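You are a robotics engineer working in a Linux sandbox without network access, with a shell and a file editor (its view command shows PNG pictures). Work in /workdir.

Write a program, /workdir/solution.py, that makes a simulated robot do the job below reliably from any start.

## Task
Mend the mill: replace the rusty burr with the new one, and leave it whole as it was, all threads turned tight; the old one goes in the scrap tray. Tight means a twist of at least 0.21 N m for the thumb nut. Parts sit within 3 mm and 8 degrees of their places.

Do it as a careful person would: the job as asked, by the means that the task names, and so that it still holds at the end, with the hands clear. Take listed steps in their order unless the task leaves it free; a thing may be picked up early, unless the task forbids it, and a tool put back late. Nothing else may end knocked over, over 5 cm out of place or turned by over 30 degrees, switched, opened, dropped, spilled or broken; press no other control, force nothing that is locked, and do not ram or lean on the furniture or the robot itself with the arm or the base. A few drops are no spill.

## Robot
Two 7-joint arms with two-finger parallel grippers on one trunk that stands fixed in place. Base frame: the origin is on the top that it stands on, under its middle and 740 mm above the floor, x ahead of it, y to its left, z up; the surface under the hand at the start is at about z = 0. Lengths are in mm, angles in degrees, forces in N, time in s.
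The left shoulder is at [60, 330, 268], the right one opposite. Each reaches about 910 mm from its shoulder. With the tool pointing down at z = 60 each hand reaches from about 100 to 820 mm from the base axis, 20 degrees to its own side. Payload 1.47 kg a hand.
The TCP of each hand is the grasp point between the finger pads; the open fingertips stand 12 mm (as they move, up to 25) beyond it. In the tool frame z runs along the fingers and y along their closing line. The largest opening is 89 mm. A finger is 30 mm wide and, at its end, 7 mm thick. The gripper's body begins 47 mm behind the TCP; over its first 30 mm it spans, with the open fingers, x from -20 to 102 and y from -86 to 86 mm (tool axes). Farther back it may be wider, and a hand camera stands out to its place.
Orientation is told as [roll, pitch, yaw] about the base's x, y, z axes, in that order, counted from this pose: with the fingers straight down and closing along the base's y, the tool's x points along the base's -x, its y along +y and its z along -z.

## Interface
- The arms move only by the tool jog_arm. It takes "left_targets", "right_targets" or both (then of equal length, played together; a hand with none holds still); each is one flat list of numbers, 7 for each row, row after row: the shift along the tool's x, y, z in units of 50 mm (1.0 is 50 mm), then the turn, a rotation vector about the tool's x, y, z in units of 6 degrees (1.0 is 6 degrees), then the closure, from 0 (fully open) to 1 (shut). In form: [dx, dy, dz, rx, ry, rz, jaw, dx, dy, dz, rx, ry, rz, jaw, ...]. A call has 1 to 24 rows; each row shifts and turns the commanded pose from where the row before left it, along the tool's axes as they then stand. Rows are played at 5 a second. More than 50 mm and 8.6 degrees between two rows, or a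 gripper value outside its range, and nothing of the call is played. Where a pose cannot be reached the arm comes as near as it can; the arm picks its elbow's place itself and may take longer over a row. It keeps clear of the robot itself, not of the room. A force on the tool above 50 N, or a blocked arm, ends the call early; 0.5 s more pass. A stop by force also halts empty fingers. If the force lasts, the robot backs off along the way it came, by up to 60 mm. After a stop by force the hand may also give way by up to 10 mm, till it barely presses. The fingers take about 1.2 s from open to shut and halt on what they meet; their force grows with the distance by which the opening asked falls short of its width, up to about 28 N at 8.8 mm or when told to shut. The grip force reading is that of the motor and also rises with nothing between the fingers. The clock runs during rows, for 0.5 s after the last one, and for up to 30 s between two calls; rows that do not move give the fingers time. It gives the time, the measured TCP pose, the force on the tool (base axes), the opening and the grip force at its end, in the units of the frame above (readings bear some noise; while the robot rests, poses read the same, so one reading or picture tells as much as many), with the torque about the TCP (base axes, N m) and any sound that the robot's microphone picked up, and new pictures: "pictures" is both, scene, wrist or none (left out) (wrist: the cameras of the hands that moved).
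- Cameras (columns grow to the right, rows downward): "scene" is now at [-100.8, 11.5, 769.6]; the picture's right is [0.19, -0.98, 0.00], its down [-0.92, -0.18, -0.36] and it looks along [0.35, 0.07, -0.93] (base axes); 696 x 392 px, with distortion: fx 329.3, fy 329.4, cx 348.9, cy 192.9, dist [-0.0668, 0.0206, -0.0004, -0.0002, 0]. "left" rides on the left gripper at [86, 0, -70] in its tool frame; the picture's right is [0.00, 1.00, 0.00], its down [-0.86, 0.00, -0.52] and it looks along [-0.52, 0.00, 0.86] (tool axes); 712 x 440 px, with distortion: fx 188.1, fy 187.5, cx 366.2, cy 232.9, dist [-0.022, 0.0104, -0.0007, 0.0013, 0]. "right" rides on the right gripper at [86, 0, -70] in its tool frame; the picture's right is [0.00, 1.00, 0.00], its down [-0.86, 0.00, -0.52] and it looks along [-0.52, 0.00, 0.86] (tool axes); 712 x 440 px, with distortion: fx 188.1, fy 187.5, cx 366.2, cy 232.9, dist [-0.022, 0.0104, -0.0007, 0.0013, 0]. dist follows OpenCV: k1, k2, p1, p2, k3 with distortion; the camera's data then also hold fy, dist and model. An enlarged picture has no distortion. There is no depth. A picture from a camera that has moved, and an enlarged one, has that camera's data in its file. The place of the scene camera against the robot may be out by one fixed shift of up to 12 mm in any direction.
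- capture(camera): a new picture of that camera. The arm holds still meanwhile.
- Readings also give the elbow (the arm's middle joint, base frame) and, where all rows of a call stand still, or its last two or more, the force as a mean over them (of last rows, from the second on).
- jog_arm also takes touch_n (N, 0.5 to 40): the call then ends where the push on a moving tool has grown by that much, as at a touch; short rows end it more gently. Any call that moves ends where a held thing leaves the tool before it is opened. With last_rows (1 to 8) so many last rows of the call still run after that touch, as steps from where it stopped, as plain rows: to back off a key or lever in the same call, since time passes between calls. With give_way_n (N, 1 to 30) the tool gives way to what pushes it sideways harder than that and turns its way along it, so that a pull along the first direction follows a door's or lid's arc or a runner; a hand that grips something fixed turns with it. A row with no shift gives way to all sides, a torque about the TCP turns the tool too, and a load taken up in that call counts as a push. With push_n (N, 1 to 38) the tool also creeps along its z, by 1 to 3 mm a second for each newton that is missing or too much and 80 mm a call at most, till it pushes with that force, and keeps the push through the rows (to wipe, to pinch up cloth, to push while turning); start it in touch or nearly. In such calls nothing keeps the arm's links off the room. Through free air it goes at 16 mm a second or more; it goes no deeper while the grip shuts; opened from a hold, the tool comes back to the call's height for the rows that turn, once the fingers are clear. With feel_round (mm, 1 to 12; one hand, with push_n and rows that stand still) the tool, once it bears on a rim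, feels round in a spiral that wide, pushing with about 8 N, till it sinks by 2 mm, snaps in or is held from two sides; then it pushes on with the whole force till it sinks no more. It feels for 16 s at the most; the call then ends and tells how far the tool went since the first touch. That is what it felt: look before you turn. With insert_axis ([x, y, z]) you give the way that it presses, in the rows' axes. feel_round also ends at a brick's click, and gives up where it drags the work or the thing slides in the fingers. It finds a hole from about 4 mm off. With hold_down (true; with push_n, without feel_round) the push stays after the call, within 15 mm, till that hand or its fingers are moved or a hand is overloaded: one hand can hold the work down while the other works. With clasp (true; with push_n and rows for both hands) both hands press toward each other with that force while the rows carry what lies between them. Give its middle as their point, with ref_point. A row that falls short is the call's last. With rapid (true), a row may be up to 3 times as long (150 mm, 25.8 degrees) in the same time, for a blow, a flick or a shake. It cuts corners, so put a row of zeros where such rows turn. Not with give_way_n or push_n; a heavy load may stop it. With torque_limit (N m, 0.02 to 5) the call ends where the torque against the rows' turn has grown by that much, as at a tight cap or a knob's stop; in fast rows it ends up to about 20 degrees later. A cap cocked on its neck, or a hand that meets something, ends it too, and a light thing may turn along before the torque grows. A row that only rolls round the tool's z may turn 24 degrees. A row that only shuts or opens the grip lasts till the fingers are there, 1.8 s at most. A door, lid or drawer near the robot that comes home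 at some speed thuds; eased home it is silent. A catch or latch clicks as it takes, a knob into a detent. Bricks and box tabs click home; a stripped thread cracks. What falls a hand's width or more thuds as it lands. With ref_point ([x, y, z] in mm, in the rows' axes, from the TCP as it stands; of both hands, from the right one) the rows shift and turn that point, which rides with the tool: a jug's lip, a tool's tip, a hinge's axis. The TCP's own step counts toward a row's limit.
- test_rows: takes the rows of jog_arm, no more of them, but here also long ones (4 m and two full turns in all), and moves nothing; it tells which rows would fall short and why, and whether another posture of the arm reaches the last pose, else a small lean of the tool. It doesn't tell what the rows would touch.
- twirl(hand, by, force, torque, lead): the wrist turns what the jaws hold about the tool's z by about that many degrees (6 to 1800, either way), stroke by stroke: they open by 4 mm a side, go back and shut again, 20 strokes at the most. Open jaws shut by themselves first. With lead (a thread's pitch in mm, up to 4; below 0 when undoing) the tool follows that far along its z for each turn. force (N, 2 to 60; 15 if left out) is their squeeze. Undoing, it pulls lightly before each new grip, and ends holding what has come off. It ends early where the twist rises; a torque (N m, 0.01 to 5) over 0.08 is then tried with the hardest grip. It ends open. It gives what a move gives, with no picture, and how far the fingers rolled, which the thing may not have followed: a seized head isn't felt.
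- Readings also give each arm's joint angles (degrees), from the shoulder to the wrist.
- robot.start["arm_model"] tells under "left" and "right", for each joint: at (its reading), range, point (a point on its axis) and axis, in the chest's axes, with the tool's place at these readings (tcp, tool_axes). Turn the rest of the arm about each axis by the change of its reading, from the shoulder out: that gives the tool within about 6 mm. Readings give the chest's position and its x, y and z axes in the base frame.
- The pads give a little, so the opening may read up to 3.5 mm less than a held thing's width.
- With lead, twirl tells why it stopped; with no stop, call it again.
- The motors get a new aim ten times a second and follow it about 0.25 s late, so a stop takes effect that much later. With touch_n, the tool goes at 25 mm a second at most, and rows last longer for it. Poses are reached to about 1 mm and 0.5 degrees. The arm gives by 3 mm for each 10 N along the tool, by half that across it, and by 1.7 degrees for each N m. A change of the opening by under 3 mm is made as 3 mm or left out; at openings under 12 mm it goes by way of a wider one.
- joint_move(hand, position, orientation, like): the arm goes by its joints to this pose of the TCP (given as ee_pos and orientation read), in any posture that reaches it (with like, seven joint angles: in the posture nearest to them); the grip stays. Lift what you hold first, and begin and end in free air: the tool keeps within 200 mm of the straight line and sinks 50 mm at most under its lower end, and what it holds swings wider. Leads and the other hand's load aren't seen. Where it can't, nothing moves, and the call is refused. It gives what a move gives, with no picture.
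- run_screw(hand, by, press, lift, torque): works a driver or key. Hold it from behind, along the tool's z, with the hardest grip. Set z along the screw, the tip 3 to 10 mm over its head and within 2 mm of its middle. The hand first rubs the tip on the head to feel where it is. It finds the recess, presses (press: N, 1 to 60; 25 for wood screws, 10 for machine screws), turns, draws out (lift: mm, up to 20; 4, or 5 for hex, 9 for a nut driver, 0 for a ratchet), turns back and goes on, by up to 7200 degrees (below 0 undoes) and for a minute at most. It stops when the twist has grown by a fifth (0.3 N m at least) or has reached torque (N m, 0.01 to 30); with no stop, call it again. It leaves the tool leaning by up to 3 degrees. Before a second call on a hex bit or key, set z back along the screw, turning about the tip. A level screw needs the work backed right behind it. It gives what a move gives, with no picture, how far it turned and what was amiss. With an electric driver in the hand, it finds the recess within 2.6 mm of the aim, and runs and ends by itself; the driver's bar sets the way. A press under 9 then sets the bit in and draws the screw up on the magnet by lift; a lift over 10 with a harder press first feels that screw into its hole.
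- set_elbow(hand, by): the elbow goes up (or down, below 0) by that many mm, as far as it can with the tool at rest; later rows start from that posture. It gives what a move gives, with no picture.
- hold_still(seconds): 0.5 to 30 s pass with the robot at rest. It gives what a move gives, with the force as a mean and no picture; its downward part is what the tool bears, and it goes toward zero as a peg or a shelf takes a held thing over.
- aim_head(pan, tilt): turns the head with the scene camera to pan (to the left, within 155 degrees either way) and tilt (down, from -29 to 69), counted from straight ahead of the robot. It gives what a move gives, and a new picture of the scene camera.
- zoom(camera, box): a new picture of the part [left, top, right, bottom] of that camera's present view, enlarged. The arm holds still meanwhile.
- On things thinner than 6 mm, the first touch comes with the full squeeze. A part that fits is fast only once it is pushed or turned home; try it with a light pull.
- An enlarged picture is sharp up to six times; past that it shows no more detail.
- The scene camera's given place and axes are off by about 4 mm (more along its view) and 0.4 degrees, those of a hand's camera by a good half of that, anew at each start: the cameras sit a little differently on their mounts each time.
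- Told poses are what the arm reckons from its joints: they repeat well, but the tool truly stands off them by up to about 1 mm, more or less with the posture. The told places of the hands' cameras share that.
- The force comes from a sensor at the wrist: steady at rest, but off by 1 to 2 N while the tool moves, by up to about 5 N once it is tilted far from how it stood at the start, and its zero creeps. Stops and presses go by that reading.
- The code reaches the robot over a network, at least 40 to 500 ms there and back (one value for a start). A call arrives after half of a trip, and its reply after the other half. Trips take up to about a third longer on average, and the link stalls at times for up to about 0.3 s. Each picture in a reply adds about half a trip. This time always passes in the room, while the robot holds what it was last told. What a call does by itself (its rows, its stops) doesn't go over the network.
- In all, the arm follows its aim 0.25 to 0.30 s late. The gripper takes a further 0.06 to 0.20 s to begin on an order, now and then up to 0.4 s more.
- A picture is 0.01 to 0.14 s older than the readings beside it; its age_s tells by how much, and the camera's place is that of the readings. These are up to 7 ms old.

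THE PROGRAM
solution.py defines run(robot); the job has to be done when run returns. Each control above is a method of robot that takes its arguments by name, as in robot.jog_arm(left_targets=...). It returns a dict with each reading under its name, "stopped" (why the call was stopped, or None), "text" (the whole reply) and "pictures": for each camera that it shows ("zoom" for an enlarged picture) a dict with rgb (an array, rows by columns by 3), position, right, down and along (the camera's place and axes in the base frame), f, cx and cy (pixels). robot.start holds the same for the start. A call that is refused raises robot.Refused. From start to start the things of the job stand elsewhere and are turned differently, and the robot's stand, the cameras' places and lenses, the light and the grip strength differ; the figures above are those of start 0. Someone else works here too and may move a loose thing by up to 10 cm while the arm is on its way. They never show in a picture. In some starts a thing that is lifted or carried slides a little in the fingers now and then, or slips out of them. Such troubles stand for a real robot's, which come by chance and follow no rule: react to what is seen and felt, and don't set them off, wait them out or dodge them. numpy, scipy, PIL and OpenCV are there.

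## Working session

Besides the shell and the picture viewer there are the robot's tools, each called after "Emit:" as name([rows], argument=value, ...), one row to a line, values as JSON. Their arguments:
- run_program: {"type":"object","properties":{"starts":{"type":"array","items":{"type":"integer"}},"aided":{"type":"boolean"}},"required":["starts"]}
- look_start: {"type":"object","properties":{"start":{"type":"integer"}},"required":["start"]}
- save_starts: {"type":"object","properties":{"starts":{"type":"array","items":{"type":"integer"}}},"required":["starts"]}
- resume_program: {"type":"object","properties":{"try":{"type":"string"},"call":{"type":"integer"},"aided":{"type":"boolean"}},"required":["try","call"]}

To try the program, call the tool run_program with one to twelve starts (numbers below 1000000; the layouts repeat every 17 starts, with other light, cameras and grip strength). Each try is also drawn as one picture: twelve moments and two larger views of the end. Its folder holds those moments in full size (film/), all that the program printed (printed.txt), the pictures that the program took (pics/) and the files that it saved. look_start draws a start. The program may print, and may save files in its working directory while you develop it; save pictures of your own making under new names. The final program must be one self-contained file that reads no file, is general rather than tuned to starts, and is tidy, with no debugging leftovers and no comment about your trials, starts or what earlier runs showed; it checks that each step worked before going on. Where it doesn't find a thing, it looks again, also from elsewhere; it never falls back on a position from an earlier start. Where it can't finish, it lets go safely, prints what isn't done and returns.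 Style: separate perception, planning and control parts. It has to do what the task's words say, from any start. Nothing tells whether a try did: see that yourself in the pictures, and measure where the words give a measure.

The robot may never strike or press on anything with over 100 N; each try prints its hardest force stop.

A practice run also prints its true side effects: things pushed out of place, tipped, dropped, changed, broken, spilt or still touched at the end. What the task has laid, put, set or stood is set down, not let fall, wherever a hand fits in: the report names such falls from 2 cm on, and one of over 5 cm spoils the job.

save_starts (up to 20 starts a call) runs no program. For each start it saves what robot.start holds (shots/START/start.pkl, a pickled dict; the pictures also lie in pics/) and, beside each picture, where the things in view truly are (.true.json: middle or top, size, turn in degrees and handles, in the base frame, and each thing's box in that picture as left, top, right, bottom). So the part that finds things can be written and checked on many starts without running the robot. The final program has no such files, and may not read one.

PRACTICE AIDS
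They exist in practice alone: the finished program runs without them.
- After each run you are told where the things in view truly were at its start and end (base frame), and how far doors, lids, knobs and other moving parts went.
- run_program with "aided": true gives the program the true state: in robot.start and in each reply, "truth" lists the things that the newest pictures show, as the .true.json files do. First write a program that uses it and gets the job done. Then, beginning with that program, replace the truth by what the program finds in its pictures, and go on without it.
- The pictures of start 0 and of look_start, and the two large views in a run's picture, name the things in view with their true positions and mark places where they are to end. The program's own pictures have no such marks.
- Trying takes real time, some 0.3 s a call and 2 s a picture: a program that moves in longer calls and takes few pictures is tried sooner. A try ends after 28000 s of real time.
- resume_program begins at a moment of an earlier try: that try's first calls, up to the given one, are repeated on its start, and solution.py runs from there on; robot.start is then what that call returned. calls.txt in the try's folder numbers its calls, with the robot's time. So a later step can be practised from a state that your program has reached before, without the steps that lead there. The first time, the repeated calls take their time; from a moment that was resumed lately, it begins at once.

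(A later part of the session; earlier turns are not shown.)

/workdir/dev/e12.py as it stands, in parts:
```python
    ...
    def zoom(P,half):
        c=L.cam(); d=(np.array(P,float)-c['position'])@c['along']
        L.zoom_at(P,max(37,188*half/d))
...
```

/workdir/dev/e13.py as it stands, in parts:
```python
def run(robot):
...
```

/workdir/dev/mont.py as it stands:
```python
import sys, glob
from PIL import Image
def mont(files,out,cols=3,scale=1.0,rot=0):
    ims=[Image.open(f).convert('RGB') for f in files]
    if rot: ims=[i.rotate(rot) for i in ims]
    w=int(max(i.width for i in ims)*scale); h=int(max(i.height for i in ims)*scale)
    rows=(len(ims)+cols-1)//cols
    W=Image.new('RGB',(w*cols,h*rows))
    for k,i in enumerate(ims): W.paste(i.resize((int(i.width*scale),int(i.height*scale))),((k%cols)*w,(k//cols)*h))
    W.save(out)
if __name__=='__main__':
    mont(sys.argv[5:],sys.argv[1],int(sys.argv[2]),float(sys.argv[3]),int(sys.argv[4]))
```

Emit:
run_program(starts=[0,1,3,5,10,11,13,16], aided=true)

```text
start 0: the program ran to its end; ended at 32 s after 37 calls; force stops 0; side effects: none; picture: runs/020_start0/film.png
truly, at the start (base frame, mm): new burr middle [105.0, -14.0, 20.0], turned -28.0 degrees; brass hopper middle [212.0, -100.0, 68.0], turned -90.0 degrees; notched collar middle [212.0, -100.0, 96.0], turned -90.0 degrees; mill crank middle [212.0, -145.0, 121.0], turned -90.0 degrees; thumb nut middle [212.0, -100.0, 118.0], turned -90.0 degrees; rusty burr middle [212.0, -100.0, 46.0], turned -90.0 degrees; scrap tray top [247.0, 167.0, 4.0], turned 88.0 degrees; leaflet middle [512.0, -68.0, 133.0], turned -92.0 degrees; scrap tray middle [247.0, 167.0, 13.0], turned 88.0 degrees
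truly, at the end (base frame, mm): new burr middle [105.0, -14.0, 20.0], turned -28.0 degrees; brass hopper middle [212.0, -100.0, 68.0], turned -90.0 degrees; notched collar middle [212.0, -100.0, 96.0], turned -90.0 degrees; mill crank middle [212.0, -145.0, 121.0], turned -90.0 degrees; thumb nut middle [212.0, -100.0, 118.0], turned -90.0 degrees; rusty burr middle [212.0, -100.0, 46.0], turned -90.0 degrees; scrap tray middle [247.0, 167.0, 13.0], turned 88.0 degrees; leaflet middle [512.0, -68.0, 133.0], turned -92.0 degrees
layout 0 [[212.0, -100.0], [105.0, -14.0], [247.0, 167.0], -90.0]
[18.6] view: p [212.0, -100.4, 159.9] o [0.0, 0.1, -10.7] F [-0.3, -0.4, -0.2] T [0.07, -0.03, 0.0] w 52.8 g 0.0 q [58.8, 2.3, 11.8, 126.1, -0.5, 51.7, -119.7] 
      ["left joints allow a turn about the tool's z of: [50.0, -290.0]"]
[20.1] view: p [212.3, -100.1, 159.8] o [0.1, 0.0, 49.5] F [0.2, 0.0, 0.0] T [0.0, 0.04, 0.01] w 52.8 g 0.1 q [58.8, 2.3, 11.8, 126.2, -0.5, 51.7, -59.7] 
      ["left joints allow a turn about the tool's z of: [110.0, -230.0]"]
[21.5] view: p [212.4, -100.1, 159.7] o [0.1, 0.0, 109.7] F [-0.1, 0.2, -0.1] T [-0.03, -0.02, 0.0] w 52.8 g 0.2 q [58.8, 2.3, 11.8, 126.2, -0.5, 51.6, 0.5] 
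      ["left joints allow a turn about the tool's z of: [170.0, -170.0]"]
[23.0] view: p [212.5, -100.4, 160.2] o [0.1, 0.0, 169.6] F [0.1, -0.4, 0.0] T [0.06, 0.01, 0.0] w 52.8 g 0.0 q [58.8, 2.2, 11.7, 126.2, -0.5, 51.5, 60.5] 
      ["left joints allow a turn about the tool's z of: [230.0, -110.0]"]
[24.5] view: p [212.5, -100.3, 159.9] o [0.1, 0.0, -130.4] F [0.2, 0.0, -0.1] T [0.0, 0.03, 0.0] w 52.8 g 0.0 q [59.0, 2.2, 11.6, 126.3, -0.7, 51.4, 120.6] 
      ["left joints allow a turn about the tool's z of: [290.0, -50.0]"]
[32.1] burr: p [104.7, -13.8, 100.2] o [0.0, -0.2, 97.6] F [-0.3, 0.1, 0.0] T [-0.01, -0.03, 0.01] w 52.8 g 0.1 q [65.0, -11.4, 18.0, 152.0, 5.6, 39.1, -4.0] 
      ["left joints allow a turn about the tool's z of: [180.0, -220.0]"]
every row is in reach

start 1: the program ran to its end; ended at 44 s after 37 calls; force stops 0; side effects: none; picture: runs/020_start1/film.png
truly, at the start (base frame, mm): new burr middle [146.0, 200.0, 20.0], turned -38.0 degrees; brass bush middle [150.0, 62.0, 74.0], turned -135.0 degrees; brass hopper middle [150.0, 62.0, 68.0], turned -135.0 degrees; notched collar middle [150.0, 62.0, 96.0], turned -135.0 degrees; mill crank middle [118.0, 30.0, 121.0], turned -135.0 degrees; thumb nut middle [150.0, 62.0, 118.0], turned -135.0 degrees; rusty burr middle [150.0, 62.0, 46.0], turned -135.0 degrees; scrap tray top [272.0, 233.0, 4.0], turned 127.0 degrees; leaflet middle [487.0, 76.0, 133.0], turned -116.0 degrees
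truly, at the end (base frame, mm): new burr middle [146.0, 200.0, 20.0], turned -38.0 degrees; brass bush middle [150.0, 62.0, 74.0], turned -135.0 degrees; brass hopper middle [150.0, 62.0, 68.0], turned -135.0 degrees; notched collar middle [150.0, 62.0, 96.0], turned -135.0 degrees; mill crank middle [118.0, 30.0, 121.0], turned -135.0 degrees; thumb nut middle [150.0, 62.0, 118.0], turned -135.0 degrees; rusty burr middle [150.0, 62.0, 46.0], turned -135.0 degrees; scrap tray top [272.0, 233.0, 4.0], turned 127.0 degrees; scrap tray middle [272.0, 233.0, 13.0], turned 127.0 degrees; leaflet middle [487.0, 76.0, 133.0], turned -116.0 degrees
layout 1 [[150.0, 62.0], [146.0, 200.0], [272.0, 233.0], -135.0]
[22.4] view: p [150.1, 62.2, 160.3] o [0.0, 0.1, 136.9] F [-0.2, -0.3, 0.3] T [0.05, -0.02, 0.01] w 52.7 g 0.0 q [70.3, -7.7, 6.7, 137.1, 1.0, 50.5, 119.5] 
      ["right joints allow a turn about the tool's z of: [60.0, -300.0]"]
[24.8] view: p [149.8, 61.9, 160.3] o [0.0, 0.1, -162.6] F [-0.1, 0.3, 0.2] T [-0.06, -0.01, 0.01] w 52.7 g 0.1 q [72.6, -7.8, 4.5, 137.3, 0.7, 50.4, 59.2] 
      ["right joints allow a turn about the tool's z of: [120.0, -240.0]"]
[27.3] view: p [150.4, 61.7, 160.3] o [0.0, 0.1, -102.7] F [-0.2, 0.3, 0.0] T [-0.05, -0.03, 0.01] w 52.7 g 0.0 q [74.8, -7.8, 2.1, 137.3, 0.4, 50.4, -0.6] 
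      ["right joints allow a turn about the tool's z of: [180.0, -180.0]"]
[29.6] view: p [150.1, 61.9, 160.3] o [0.0, 0.1, -42.4] F [0.3, -0.2, 0.3] T [0.02, 0.03, 0.0] w 52.7 g 0.0 q [77.3, -7.8, -0.2, 137.3, 0.1, 50.4, -60.6] 
      ["right joints allow a turn about the tool's z of: [240.0, -120.0]"]
[31.9] view: p [149.9, 61.8, 160.2] o [0.1, 0.2, 17.4] F [0.1, 0.2, 0.4] T [-0.04, 0.02, -0.01] w 52.7 g 0.1 q [86.0, -7.8, -8.9, 137.3, -1.3, 50.5, -119.4] 
      ["right joints allow a turn about the tool's z of: [300.0, -60.0]"]
[43.3] burr: p [143.4, 168.4, 100.3] o [-0.1, -0.3, -99.4] F [-0.4, 0.1, 0.7] T [-0.02, -0.07, 0.0] w 52.7 g 0.1 q [79.8, 16.4, 0.7, 118.5, -0.1, 45.4, -0.1] 
      ["right joints allow a turn about the tool's z of: [200.0, -210.0]"]
every row is in reach

start 3: the program ran to its end; ended at 34 s after 37 calls; force stops 0; side effects: none; picture: runs/020_start3/film.png
truly, at the start (base frame, mm): new burr middle [479.0, 273.0, 20.0], turned 60.0 degrees; brass hopper middle [150.0, 62.0, 68.0], turned -135.0 degrees; notched collar middle [150.0, 62.0, 96.0], turned -135.0 degrees; mill crank middle [118.0, 30.0, 121.0], turned -135.0 degrees; thumb nut middle [150.0, 62.0, 118.0], turned -135.0 degrees; rusty burr middle [150.0, 62.0, 46.0], turned -135.0 degrees; scrap tray top [279.0, 200.0, 4.0], turned -46.0 degrees; leaflet middle [524.0, 65.0, 133.0], turned -141.0 degrees; scrap tray middle [279.0, 200.0, 13.0], turned -46.0 degrees
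truly, at the end (base frame, mm): new burr middle [479.0, 273.0, 20.0], turned 60.0 degrees; brass hopper middle [150.0, 62.0, 68.0], turned -135.0 degrees; notched collar middle [150.0, 62.0, 96.0], turned -135.0 degrees; mill crank middle [118.0, 30.0, 121.0], turned -135.0 degrees; thumb nut middle [150.0, 62.0, 118.0], turned -135.0 degrees; rusty burr middle [150.0, 62.0, 46.0], turned -135.0 degrees; scrap tray top [279.0, 200.0, 4.0], turned -46.0 degrees; leaflet middle [524.0, 65.0, 133.0], turned -141.0 degrees; scrap tray middle [279.0, 200.0, 13.0], turned -46.0 degrees
layout 3 [[150.0, 62.0], [479.0, 273.0], [279.0, 200.0], -135.0]
[18.4] view: p [150.3, 61.3, 160.0] o [-0.4, -0.3, -12.1] F [-0.7, -0.4, 0.3] T [0.08, -0.09, 0.02] w 52.7 g 0.1 q [93.8, -36.0, -22.3, 158.6, -15.7, 55.9, -107.8] 
      ["left joints allow a turn about the tool's z of: [110.0, -350.0]"]
[19.9] view: p [150.6, 61.7, 160.2] o [0.0, 0.3, 48.6] F [0.0, -0.1, -0.1] T [0.01, -0.02, 0.01] w 52.7 g 0.1 q [81.4, -33.9, -10.2, 158.7, -6.7, 54.8, -54.6] 
      ["left joints allow a turn about the tool's z of: [170.0, -290.0]"]
[21.3] view: p [150.7, 61.3, 160.4] o [-0.1, 0.3, 108.6] F [-0.1, 0.2, 0.0] T [-0.02, -0.01, 0.01] w 52.7 g 0.1 q [68.3, -33.5, 3.1, 158.8, 2.0, 54.5, -1.7] 
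      ["left joints allow a turn about the tool's z of: [230.0, -230.0]"]
[22.7] view: p [150.5, 61.4, 160.9] o [0.0, 0.2, 168.7] F [-0.1, 0.0, 0.2] T [0.0, -0.02, 0.01] w 52.7 g 0.0 q [56.5, -34.4, 14.9, 158.4, 10.0, 55.4, 51.9] 
      ["left joints allow a turn about the tool's z of: [290.0, -170.0]"]
[24.1] view: p [150.4, 61.7, 160.3] o [0.2, -0.1, -131.4] F [-0.2, 0.1, 0.0] T [-0.01, -0.02, 0.01] w 52.7 g 0.1 q [44.7, -36.9, 26.4, 158.2, 18.5, 57.0, 104.7] 
      ["left joints allow a turn about the tool's z of: [350.0, -110.0]"]
[33.3] burr: p [480.0, 271.0, 100.1] o [0.3, -0.2, 172.0] F [0.2, -0.1, 0.2] T [0.01, 0.02, 0.02] w 52.7 g 0.0 q [39.8, 3.5, -31.9, 136.6, 3.3, 40.6, -2.6] 
      ["left joints allow a turn about the tool's z of: [170.0, -180.0]"]
every row is in reach

start 5: the program ran to its end; ended at 33 s after 35 calls; force stops 0; side effects: none; picture: runs/020_start5/film.png
truly, at the start (base frame, mm): new burr middle [215.0, -94.0, 20.0], turned 111.0 degrees; brass bush middle [212.0, -250.0, 74.0], turned -90.0 degrees; brass hopper middle [212.0, -250.0, 68.0], turned -90.0 degrees; notched collar middle [212.0, -250.0, 96.0], turned -90.0 degrees; mill crank middle [212.0, -295.0, 121.0], turned -90.0 degrees; thumb nut middle [212.0, -250.0, 118.0], turned -90.0 degrees; rusty burr middle [212.0, -250.0, 46.0], turned -90.0 degrees; scrap tray top [115.0, 166.0, 4.0], turned -3.0 degrees; leaflet middle [504.0, -85.0, 133.0], turned -94.0 degrees; scrap tray middle [115.0, 166.0, 13.0], turned -3.0 degrees
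truly, at the end (base frame, mm): new burr middle [215.0, -94.0, 20.0], turned 111.0 degrees; brass bush middle [212.0, -250.0, 74.0], turned -90.0 degrees; brass hopper middle [212.0, -250.0, 68.0], turned -90.0 degrees; notched collar middle [212.0, -250.0, 96.0], turned -90.0 degrees; mill crank middle [212.0, -295.0, 121.0], turned -90.0 degrees; thumb nut middle [212.0, -250.0, 118.0], turned -90.0 degrees; rusty burr middle [212.0, -250.0, 46.0], turned -90.0 degrees; scrap tray top [115.0, 166.0, 4.0], turned -3.0 degrees; leaflet middle [504.0, -85.0, 133.0], turned -94.0 degrees; scrap tray middle [115.0, 166.0, 13.0], turned -3.0 degrees
layout 5 [[212.0, -250.0], [215.0, -94.0], [115.0, 166.0], -90.0]
[18.8] view: p [212.4, -249.7, 160.9] o [-0.4, -0.2, 87.5] F [0.0, 0.2, -0.1] T [-0.04, 0.01, 0.01] w 52.7 g 0.1 q [-1.2, -76.2, 27.2, 173.0, 26.8, 82.0, 94.5] 
      ["right joints allow a turn about the tool's z of: [40.0, -280.0]"]
[20.5] view: p [212.3, -250.3, 160.0] o [-0.3, -0.1, 147.8] F [-0.1, -0.1, -0.2] T [0.0, -0.01, 0.01] w 52.7 g 0.0 q [13.3, -70.8, 13.9, 174.0, 13.7, 76.5, 46.9] 
      ["right joints allow a turn about the tool's z of: [100.0, -220.0]"]
[22.1] view: p [213.0, -249.9, 160.8] o [-0.2, 0.3, -152.2] F [-0.1, 0.2, -0.1] T [-0.02, -0.01, 0.0] w 52.7 g 0.0 q [27.5, -69.4, -0.1, 174.3, 0.1, 74.7, -0.4] 
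      ["right joints allow a turn about the tool's z of: [160.0, -160.0]"]
[23.6] view: p [212.5, -250.0, 160.1] o [0.1, 0.3, -92.2] F [0.1, 0.1, 0.1] T [-0.02, 0.02, 0.0] w 52.7 g 0.1 q [42.2, -71.0, -14.7, 174.0, -14.1, 76.5, -47.2] 
      ["right joints allow a turn about the tool's z of: [220.0, -100.0]"]
[25.2] view: p [212.7, -249.9, 160.2] o [0.2, 0.0, -32.0] F [0.2, 0.0, 0.2] T [0.01, 0.03, 0.01] w 52.7 g 0.0 q [57.1, -75.7, -27.8, 172.8, -27.2, 81.9, -94.3] 
      ["right joints allow a turn about the tool's z of: [280.0, -40.0]"]
[32.2] burr: p [215.6, -93.5, 101.2] o [0.1, 0.2, -123.4] F [-0.2, 0.0, 0.4] T [0.01, -0.03, 0.0] w 52.7 g 0.1 q [42.9, -25.9, 15.5, 164.0, 9.9, 41.3, -7.2] 
      ["right joints allow a turn about the tool's z of: [220.0, -220.0]"]
every row is in reach

start 10: the program ran to its end; ended at 31 s after 35 calls; force stops 0; side effects: none; picture: runs/020_start10/film.png
truly, at the start (base frame, mm): new burr middle [278.0, -192.0, 20.0], turned -179.0 degrees; brass bush middle [262.0, -350.0, 74.0], turned -90.0 degrees; brass hopper middle [262.0, -350.0, 68.0], turned -90.0 degrees; notched collar middle [262.0, -350.0, 96.0], turned -90.0 degrees; mill crank middle [262.0, -395.0, 121.0], turned -90.0 degrees; thumb nut middle [262.0, -350.0, 118.0], turned -90.0 degrees; rusty burr middle [262.0, -350.0, 46.0], turned -90.0 degrees; scrap tray top [160.0, 25.0, 4.0], turned -179.0 degrees; leaflet middle [529.0, -116.0, 133.0], turned -102.0 degrees
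truly, at the end (base frame, mm): new burr middle [278.0, -192.0, 20.0], turned -179.0 degrees; brass bush middle [262.0, -350.0, 74.0], turned -90.0 degrees; brass hopper middle [262.0, -350.0, 68.0], turned -90.0 degrees; notched collar middle [262.0, -350.0, 96.0], turned -90.0 degrees; mill crank middle [262.0, -395.0, 121.0], turned -90.0 degrees; thumb nut middle [262.0, -350.0, 118.0], turned -90.0 degrees; rusty burr middle [262.0, -350.0, 46.0], turned -90.0 degrees; scrap tray top [160.0, 25.0, 4.0], turned -179.0 degrees; leaflet middle [529.0, -116.0, 133.0], turned -102.0 degrees; scrap tray middle [160.0, 25.0, 13.0], turned -179.0 degrees
layout 10 [[262.0, -350.0], [278.0, -192.0], [160.0, 25.0], -90.0]
[17.6] view: p [262.6, -349.8, 160.8] o [0.0, -0.1, 54.2] F [-0.2, -0.1, -0.2] T [0.03, -0.03, 0.0] w 52.9 g 0.2 q [-32.7, -62.6, 26.4, 169.3, 24.6, 72.2, 98.1] 
      ["right joints allow a turn about the tool's z of: [60.0, -360.0]"]
[19.1] view: p [262.3, -350.2, 160.4] o [-0.1, -0.3, 114.6] F [0.2, -0.1, -0.1] T [0.02, 0.04, -0.01] w 52.9 g 0.0 q [-18.5, -58.3, 12.6, 170.1, 11.8, 68.1, 49.1] 
      ["right joints allow a turn about the tool's z of: [120.0, -300.0]"]
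[20.4] view: p [262.0, -349.3, 160.1] o [-0.2, 0.1, 174.8] F [-0.2, 0.1, 0.0] T [-0.01, -0.02, 0.0] w 52.9 g 0.0 q [-5.2, -57.6, -0.6, 170.6, -0.3, 66.9, -0.2] 
      ["right joints allow a turn about the tool's z of: [180.0, -240.0]"]
[22.0] view: p [262.4, -350.1, 161.1] o [0.1, 0.1, -125.2] F [0.4, -0.2, -0.1] T [0.02, 0.05, -0.01] w 52.9 g 0.0 q [8.5, -58.8, -14.3, 170.1, -13.1, 68.3, -49.0] 
      ["right joints allow a turn about the tool's z of: [240.0, -180.0]"]
[23.4] view: p [262.2, -349.7, 161.2] o [0.1, -0.1, -65.2] F [0.1, 0.0, 0.2] T [0.0, 0.01, -0.01] w 52.9 g 0.1 q [22.1, -63.0, -26.9, 169.3, -25.1, 72.6, -97.7] 
      ["right joints allow a turn about the tool's z of: [300.0, -120.0]"]
[30.5] burr: p [277.8, -191.5, 101.0] o [0.0, 0.2, -147.5] F [0.2, -0.1, -0.2] T [0.02, 0.03, 0.0] w 52.9 g 0.1 q [17.8, -32.8, 17.2, 168.4, 13.4, 43.8, -9.8] 
      ["right joints allow a turn about the tool's z of: [220.0, -220.0]"]
every row is in reach

start 11: the program ran to its end; ended at 34 s after 37 calls; force stops 0; side effects: none; picture: runs/020_start11/film.png
truly, at the start (base frame, mm): new burr middle [269.0, 389.0, 20.0], turned 144.0 degrees; brass hopper middle [150.0, 62.0, 68.0], turned -135.0 degrees; notched collar middle [150.0, 62.0, 96.0], turned -135.0 degrees; mill crank middle [118.0, 30.0, 121.0], turned -135.0 degrees; thumb nut middle [150.0, 62.0, 118.0], turned -135.0 degrees; rusty burr middle [150.0, 62.0, 46.0], turned -135.0 degrees; scrap tray top [250.0, 183.0, 4.0], turned -55.0 degrees; leaflet middle [500.0, 63.0, 133.0], turned -125.0 degrees; scrap tray middle [250.0, 183.0, 13.0], turned -55.0 degrees
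truly, at the end (base frame, mm): new burr middle [269.0, 389.0, 20.0], turned 144.0 degrees; brass hopper middle [150.0, 62.0, 68.0], turned -135.0 degrees; notched collar middle [150.0, 62.0, 96.0], turned -135.0 degrees; mill crank middle [118.0, 30.0, 121.0], turned -135.0 degrees; thumb nut middle [150.0, 62.0, 118.0], turned -135.0 degrees; rusty burr middle [150.0, 62.0, 46.0], turned -135.0 degrees; scrap tray top [250.0, 183.0, 4.0], turned -55.0 degrees; scrap tray middle [250.0, 183.0, 13.0], turned -55.0 degrees; leaflet middle [500.0, 63.0, 133.0], turned -125.0 degrees
layout 11 [[150.0, 62.0], [269.0, 389.0], [250.0, 183.0], -135.0]
[18.9] view: p [149.9, 61.1, 160.3] o [-0.2, 0.0, -11.7] F [0.2, -0.1, -0.2] T [0.01, 0.03, 0.0] w 52.8 g 0.0 q [94.0, -35.8, -22.3, 158.3, -15.5, 56.3, -107.5] 
      ["left joints allow a turn about the tool's z of: [110.0, -350.0]"]
[20.3] view: p [150.0, 61.5, 160.5] o [-0.1, -0.1, 48.6] F [0.5, 0.1, -0.3] T [-0.01, 0.07, 0.0] w 52.8 g 0.0 q [80.4, -33.8, -8.8, 158.6, -6.1, 55.0, -54.8] 
      ["left joints allow a turn about the tool's z of: [170.0, -290.0]"]
[21.6] view: p [150.0, 61.6, 160.5] o [-0.1, 0.3, 108.8] F [0.1, 0.1, -0.4] T [0.0, 0.01, 0.0] w 52.8 g 0.1 q [68.6, -33.6, 2.9, 158.8, 1.9, 54.6, -1.3] 
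      ["left joints allow a turn about the tool's z of: [230.0, -230.0]"]
[23.0] view: p [149.9, 61.2, 160.0] o [0.3, 0.4, 168.5] F [0.0, 0.3, 0.0] T [-0.04, 0.0, -0.01] w 52.8 g 0.2 q [56.9, -34.7, 14.7, 158.8, 10.0, 54.9, 51.8] 
      ["left joints allow a turn about the tool's z of: [290.0, -170.0]"]
[24.4] view: p [150.1, 61.7, 160.1] o [0.2, -0.2, -131.3] F [-0.3, 0.4, -0.5] T [-0.06, -0.05, 0.01] w 52.8 g 0.0 q [45.0, -37.0, 26.2, 158.3, 18.6, 57.0, 104.7] 
      ["left joints allow a turn about the tool's z of: [350.0, -110.0]"]
[33.6] burr: p [269.5, 387.9, 99.3] o [0.4, -0.1, -164.3] F [0.3, 0.3, -0.1] T [-0.05, 0.04, 0.0] w 52.8 g 0.1 q [15.9, -52.2, -40.0, 173.5, -36.6, 57.2, 26.4] 
      ["left joints allow a turn about the tool's z of: [230.0, -200.0]"]
every row is in reach

start 13: the program ran to its end; ended at 36 s after 37 calls; force stops 0; side effects: none; picture: runs/020_start13/film.png
truly, at the start (base frame, mm): new burr middle [229.0, 327.0, 20.0], turned -177.0 degrees; brass hopper middle [150.0, 62.0, 68.0], turned -135.0 degrees; notched collar middle [150.0, 62.0, 96.0], turned -135.0 degrees; mill crank middle [118.0, 30.0, 121.0], turned -135.0 degrees; thumb nut middle [150.0, 62.0, 118.0], turned -135.0 degrees; rusty burr middle [150.0, 62.0, 46.0], turned -135.0 degrees; scrap tray top [306.0, 227.0, 4.0], turned -117.0 degrees; leaflet middle [521.0, 35.0, 133.0], turned -126.0 degrees; scrap tray middle [306.0, 227.0, 13.0], turned -117.0 degrees
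truly, at the end (base frame, mm): new burr middle [229.0, 327.0, 20.0], turned -177.0 degrees; brass hopper middle [150.0, 62.0, 68.0], turned -135.0 degrees; notched collar middle [150.0, 62.0, 96.0], turned -135.0 degrees; mill crank middle [118.0, 30.0, 121.0], turned -135.0 degrees; thumb nut middle [150.0, 62.0, 118.0], turned -135.0 degrees; rusty burr middle [150.0, 62.0, 46.0], turned -135.0 degrees; scrap tray top [306.0, 227.0, 4.0], turned -117.0 degrees; scrap tray middle [306.0, 227.0, 13.0], turned -117.0 degrees; leaflet middle [521.0, 35.0, 133.0], turned -126.0 degrees
layout 13 [[150.0, 62.0], [229.0, 327.0], [306.0, 227.0], -135.0]
[18.4] view: p [150.5, 61.9, 159.9] o [-0.4, 0.0, -11.5] F [-0.1, -0.1, 0.1] T [0.02, 0.0, 0.0] w 52.8 g 0.1 q [93.1, -36.0, -21.7, 158.6, -15.0, 56.0, -107.9] 
      ["left joints allow a turn about the tool's z of: [110.0, -350.0]"]
[20.0] view: p [150.6, 61.8, 159.9] o [0.2, 0.3, 48.9] F [-0.1, -0.3, 0.0] T [0.04, 0.0, -0.01] w 52.8 g 0.0 q [81.1, -33.8, -10.0, 158.6, -6.4, 54.9, -54.7] 
      ["left joints allow a turn about the tool's z of: [170.0, -290.0]"]
[21.7] view: p [150.6, 61.4, 160.1] o [0.2, 0.2, 108.7] F [0.0, -0.5, 0.0] T [0.08, 0.01, 0.0] w 52.8 g 0.1 q [69.5, -33.5, 1.7, 158.8, 1.4, 54.5, -1.2] 
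      ["left joints allow a turn about the tool's z of: [230.0, -230.0]"]
[23.4] view: p [150.7, 61.6, 159.6] o [0.2, 0.1, 168.9] F [0.1, -0.2, 0.0] T [0.03, 0.03, 0.01] w 52.8 g 0.2 q [56.3, -34.5, 15.0, 158.7, 10.3, 55.1, 51.7] 
      ["left joints allow a turn about the tool's z of: [290.0, -170.0]"]
[25.1] view: p [150.8, 61.2, 159.6] o [0.1, 0.1, -131.2] F [-0.1, 0.2, 0.0] T [-0.02, 0.0, 0.0] w 52.8 g 0.0 q [44.5, -36.7, 26.6, 158.1, 18.5, 57.0, 104.9] 
      ["left joints allow a turn about the tool's z of: [350.0, -110.0]"]
[35.1] burr: p [228.6, 326.1, 98.3] o [0.5, -0.2, 179.3] F [-0.3, -0.5, 0.1] T [0.07, -0.04, 0.0] w 52.8 g 0.1 q [29.5, -75.6, -41.7, 181.0, -41.4, 74.7, 29.4] 
      ["left joints allow a turn about the tool's z of: [150.0, -140.0]"]
every row is in reach

start 16: the program crashed; ended at 0 s after 1 calls; force stops 0; side effects: none; picture: runs/020_start16/film.png
truly, at the start (base frame, mm): new burr middle [266.0, -172.0, 20.0], turned 16.0 degrees; brass bush middle [212.0, -300.0, 74.0], turned -90.0 degrees; brass hopper middle [212.0, -300.0, 68.0], turned -90.0 degrees; notched collar middle [212.0, -300.0, 96.0], turned -90.0 degrees; mill crank middle [212.0, -345.0, 121.0], turned -90.0 degrees; thumb nut middle [212.0, -300.0, 118.0], turned -90.0 degrees; rusty burr middle [212.0, -300.0, 46.0], turned -90.0 degrees; scrap tray top [188.0, 94.0, 4.0], turned -89.0 degrees; leaflet middle [492.0, -125.0, 133.0], turned -98.0 degrees
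truly, at the end (base frame, mm): new burr middle [266.0, -172.0, 20.0], turned 16.0 degrees; brass bush middle [212.0, -300.0, 74.0], turned -90.0 degrees; brass hopper middle [212.0, -300.0, 68.0], turned -90.0 degrees; notched collar middle [212.0, -300.0, 96.0], turned -90.0 degrees; mill crank middle [212.0, -345.0, 121.0], turned -90.0 degrees; thumb nut middle [212.0, -300.0, 118.0], turned -90.0 degrees; rusty burr middle [212.0, -300.0, 46.0], turned -90.0 degrees; scrap tray top [188.0, 94.0, 4.0], turned -89.0 degrees; leaflet middle [492.0, -125.0, 133.0], turned -98.0 degrees
layout 16 [[212.0, -300.0], [266.0, -172.0], [188.0, 94.0], -90.0]
Traceback (most recent call last):
  File "solution.py", line 96, in run
    candle('left'); candle('right')
    ~~~~~~^^^^^^^^
  File "solution.py", line 95, in candle
    return robot.joint_move(hand=h,position=p.tolist(),orientation=Oof(R).tolist(),like=q)
           ~~~~~~~~~~~~~~~~^^^^^^^^^^^^^^^^^^^^^^^^^^^^^^^^^^^^^^^^^^^^^^^^^^^^^^^^^^^^^^^
Refused: it found no way there; nothing moved
```

```bash
cd /workdir && ls runs/020_start0/pics/*.png | xargs -n1 basename | tr '\n' ' '; python3 - <<'E'
import glob,subprocess
fs=[]
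for n in (1,3,5,10,11,13):
    z=sorted(glob.glob(f'/workdir/runs/020_start{n}/pics/*zoom.png'))
    fs+=[z[3],z[5],z[7],z[-1]]
subprocess.run(['python3','/workdir/dev/mont.py','/tmp/a.png','4','0.68','0']+fs)
fs=[]
for n in (0,3,10,11):
    z=sorted(glob.glob(f'/workdir/runs/020_start{n}/pics/*zoom.png'))
    fs+=z[:3]
subprocess.run(['python3','/workdir/dev/mont.py','/tmp/b.png','3','0.9','0']+fs)
E
```

```text
000_left.png 000_right.png 000_scene.png 004_scene.png 005_zoom.png 006_zoom.png 010_left.png 011_zoom.png 016_zoom.png 020_zoom.png 023_zoom.png 026_zoom.png 029_zoom.png 033_zoom.png 035_zoom.png 038_zoom.png 041_zoom.png 
```

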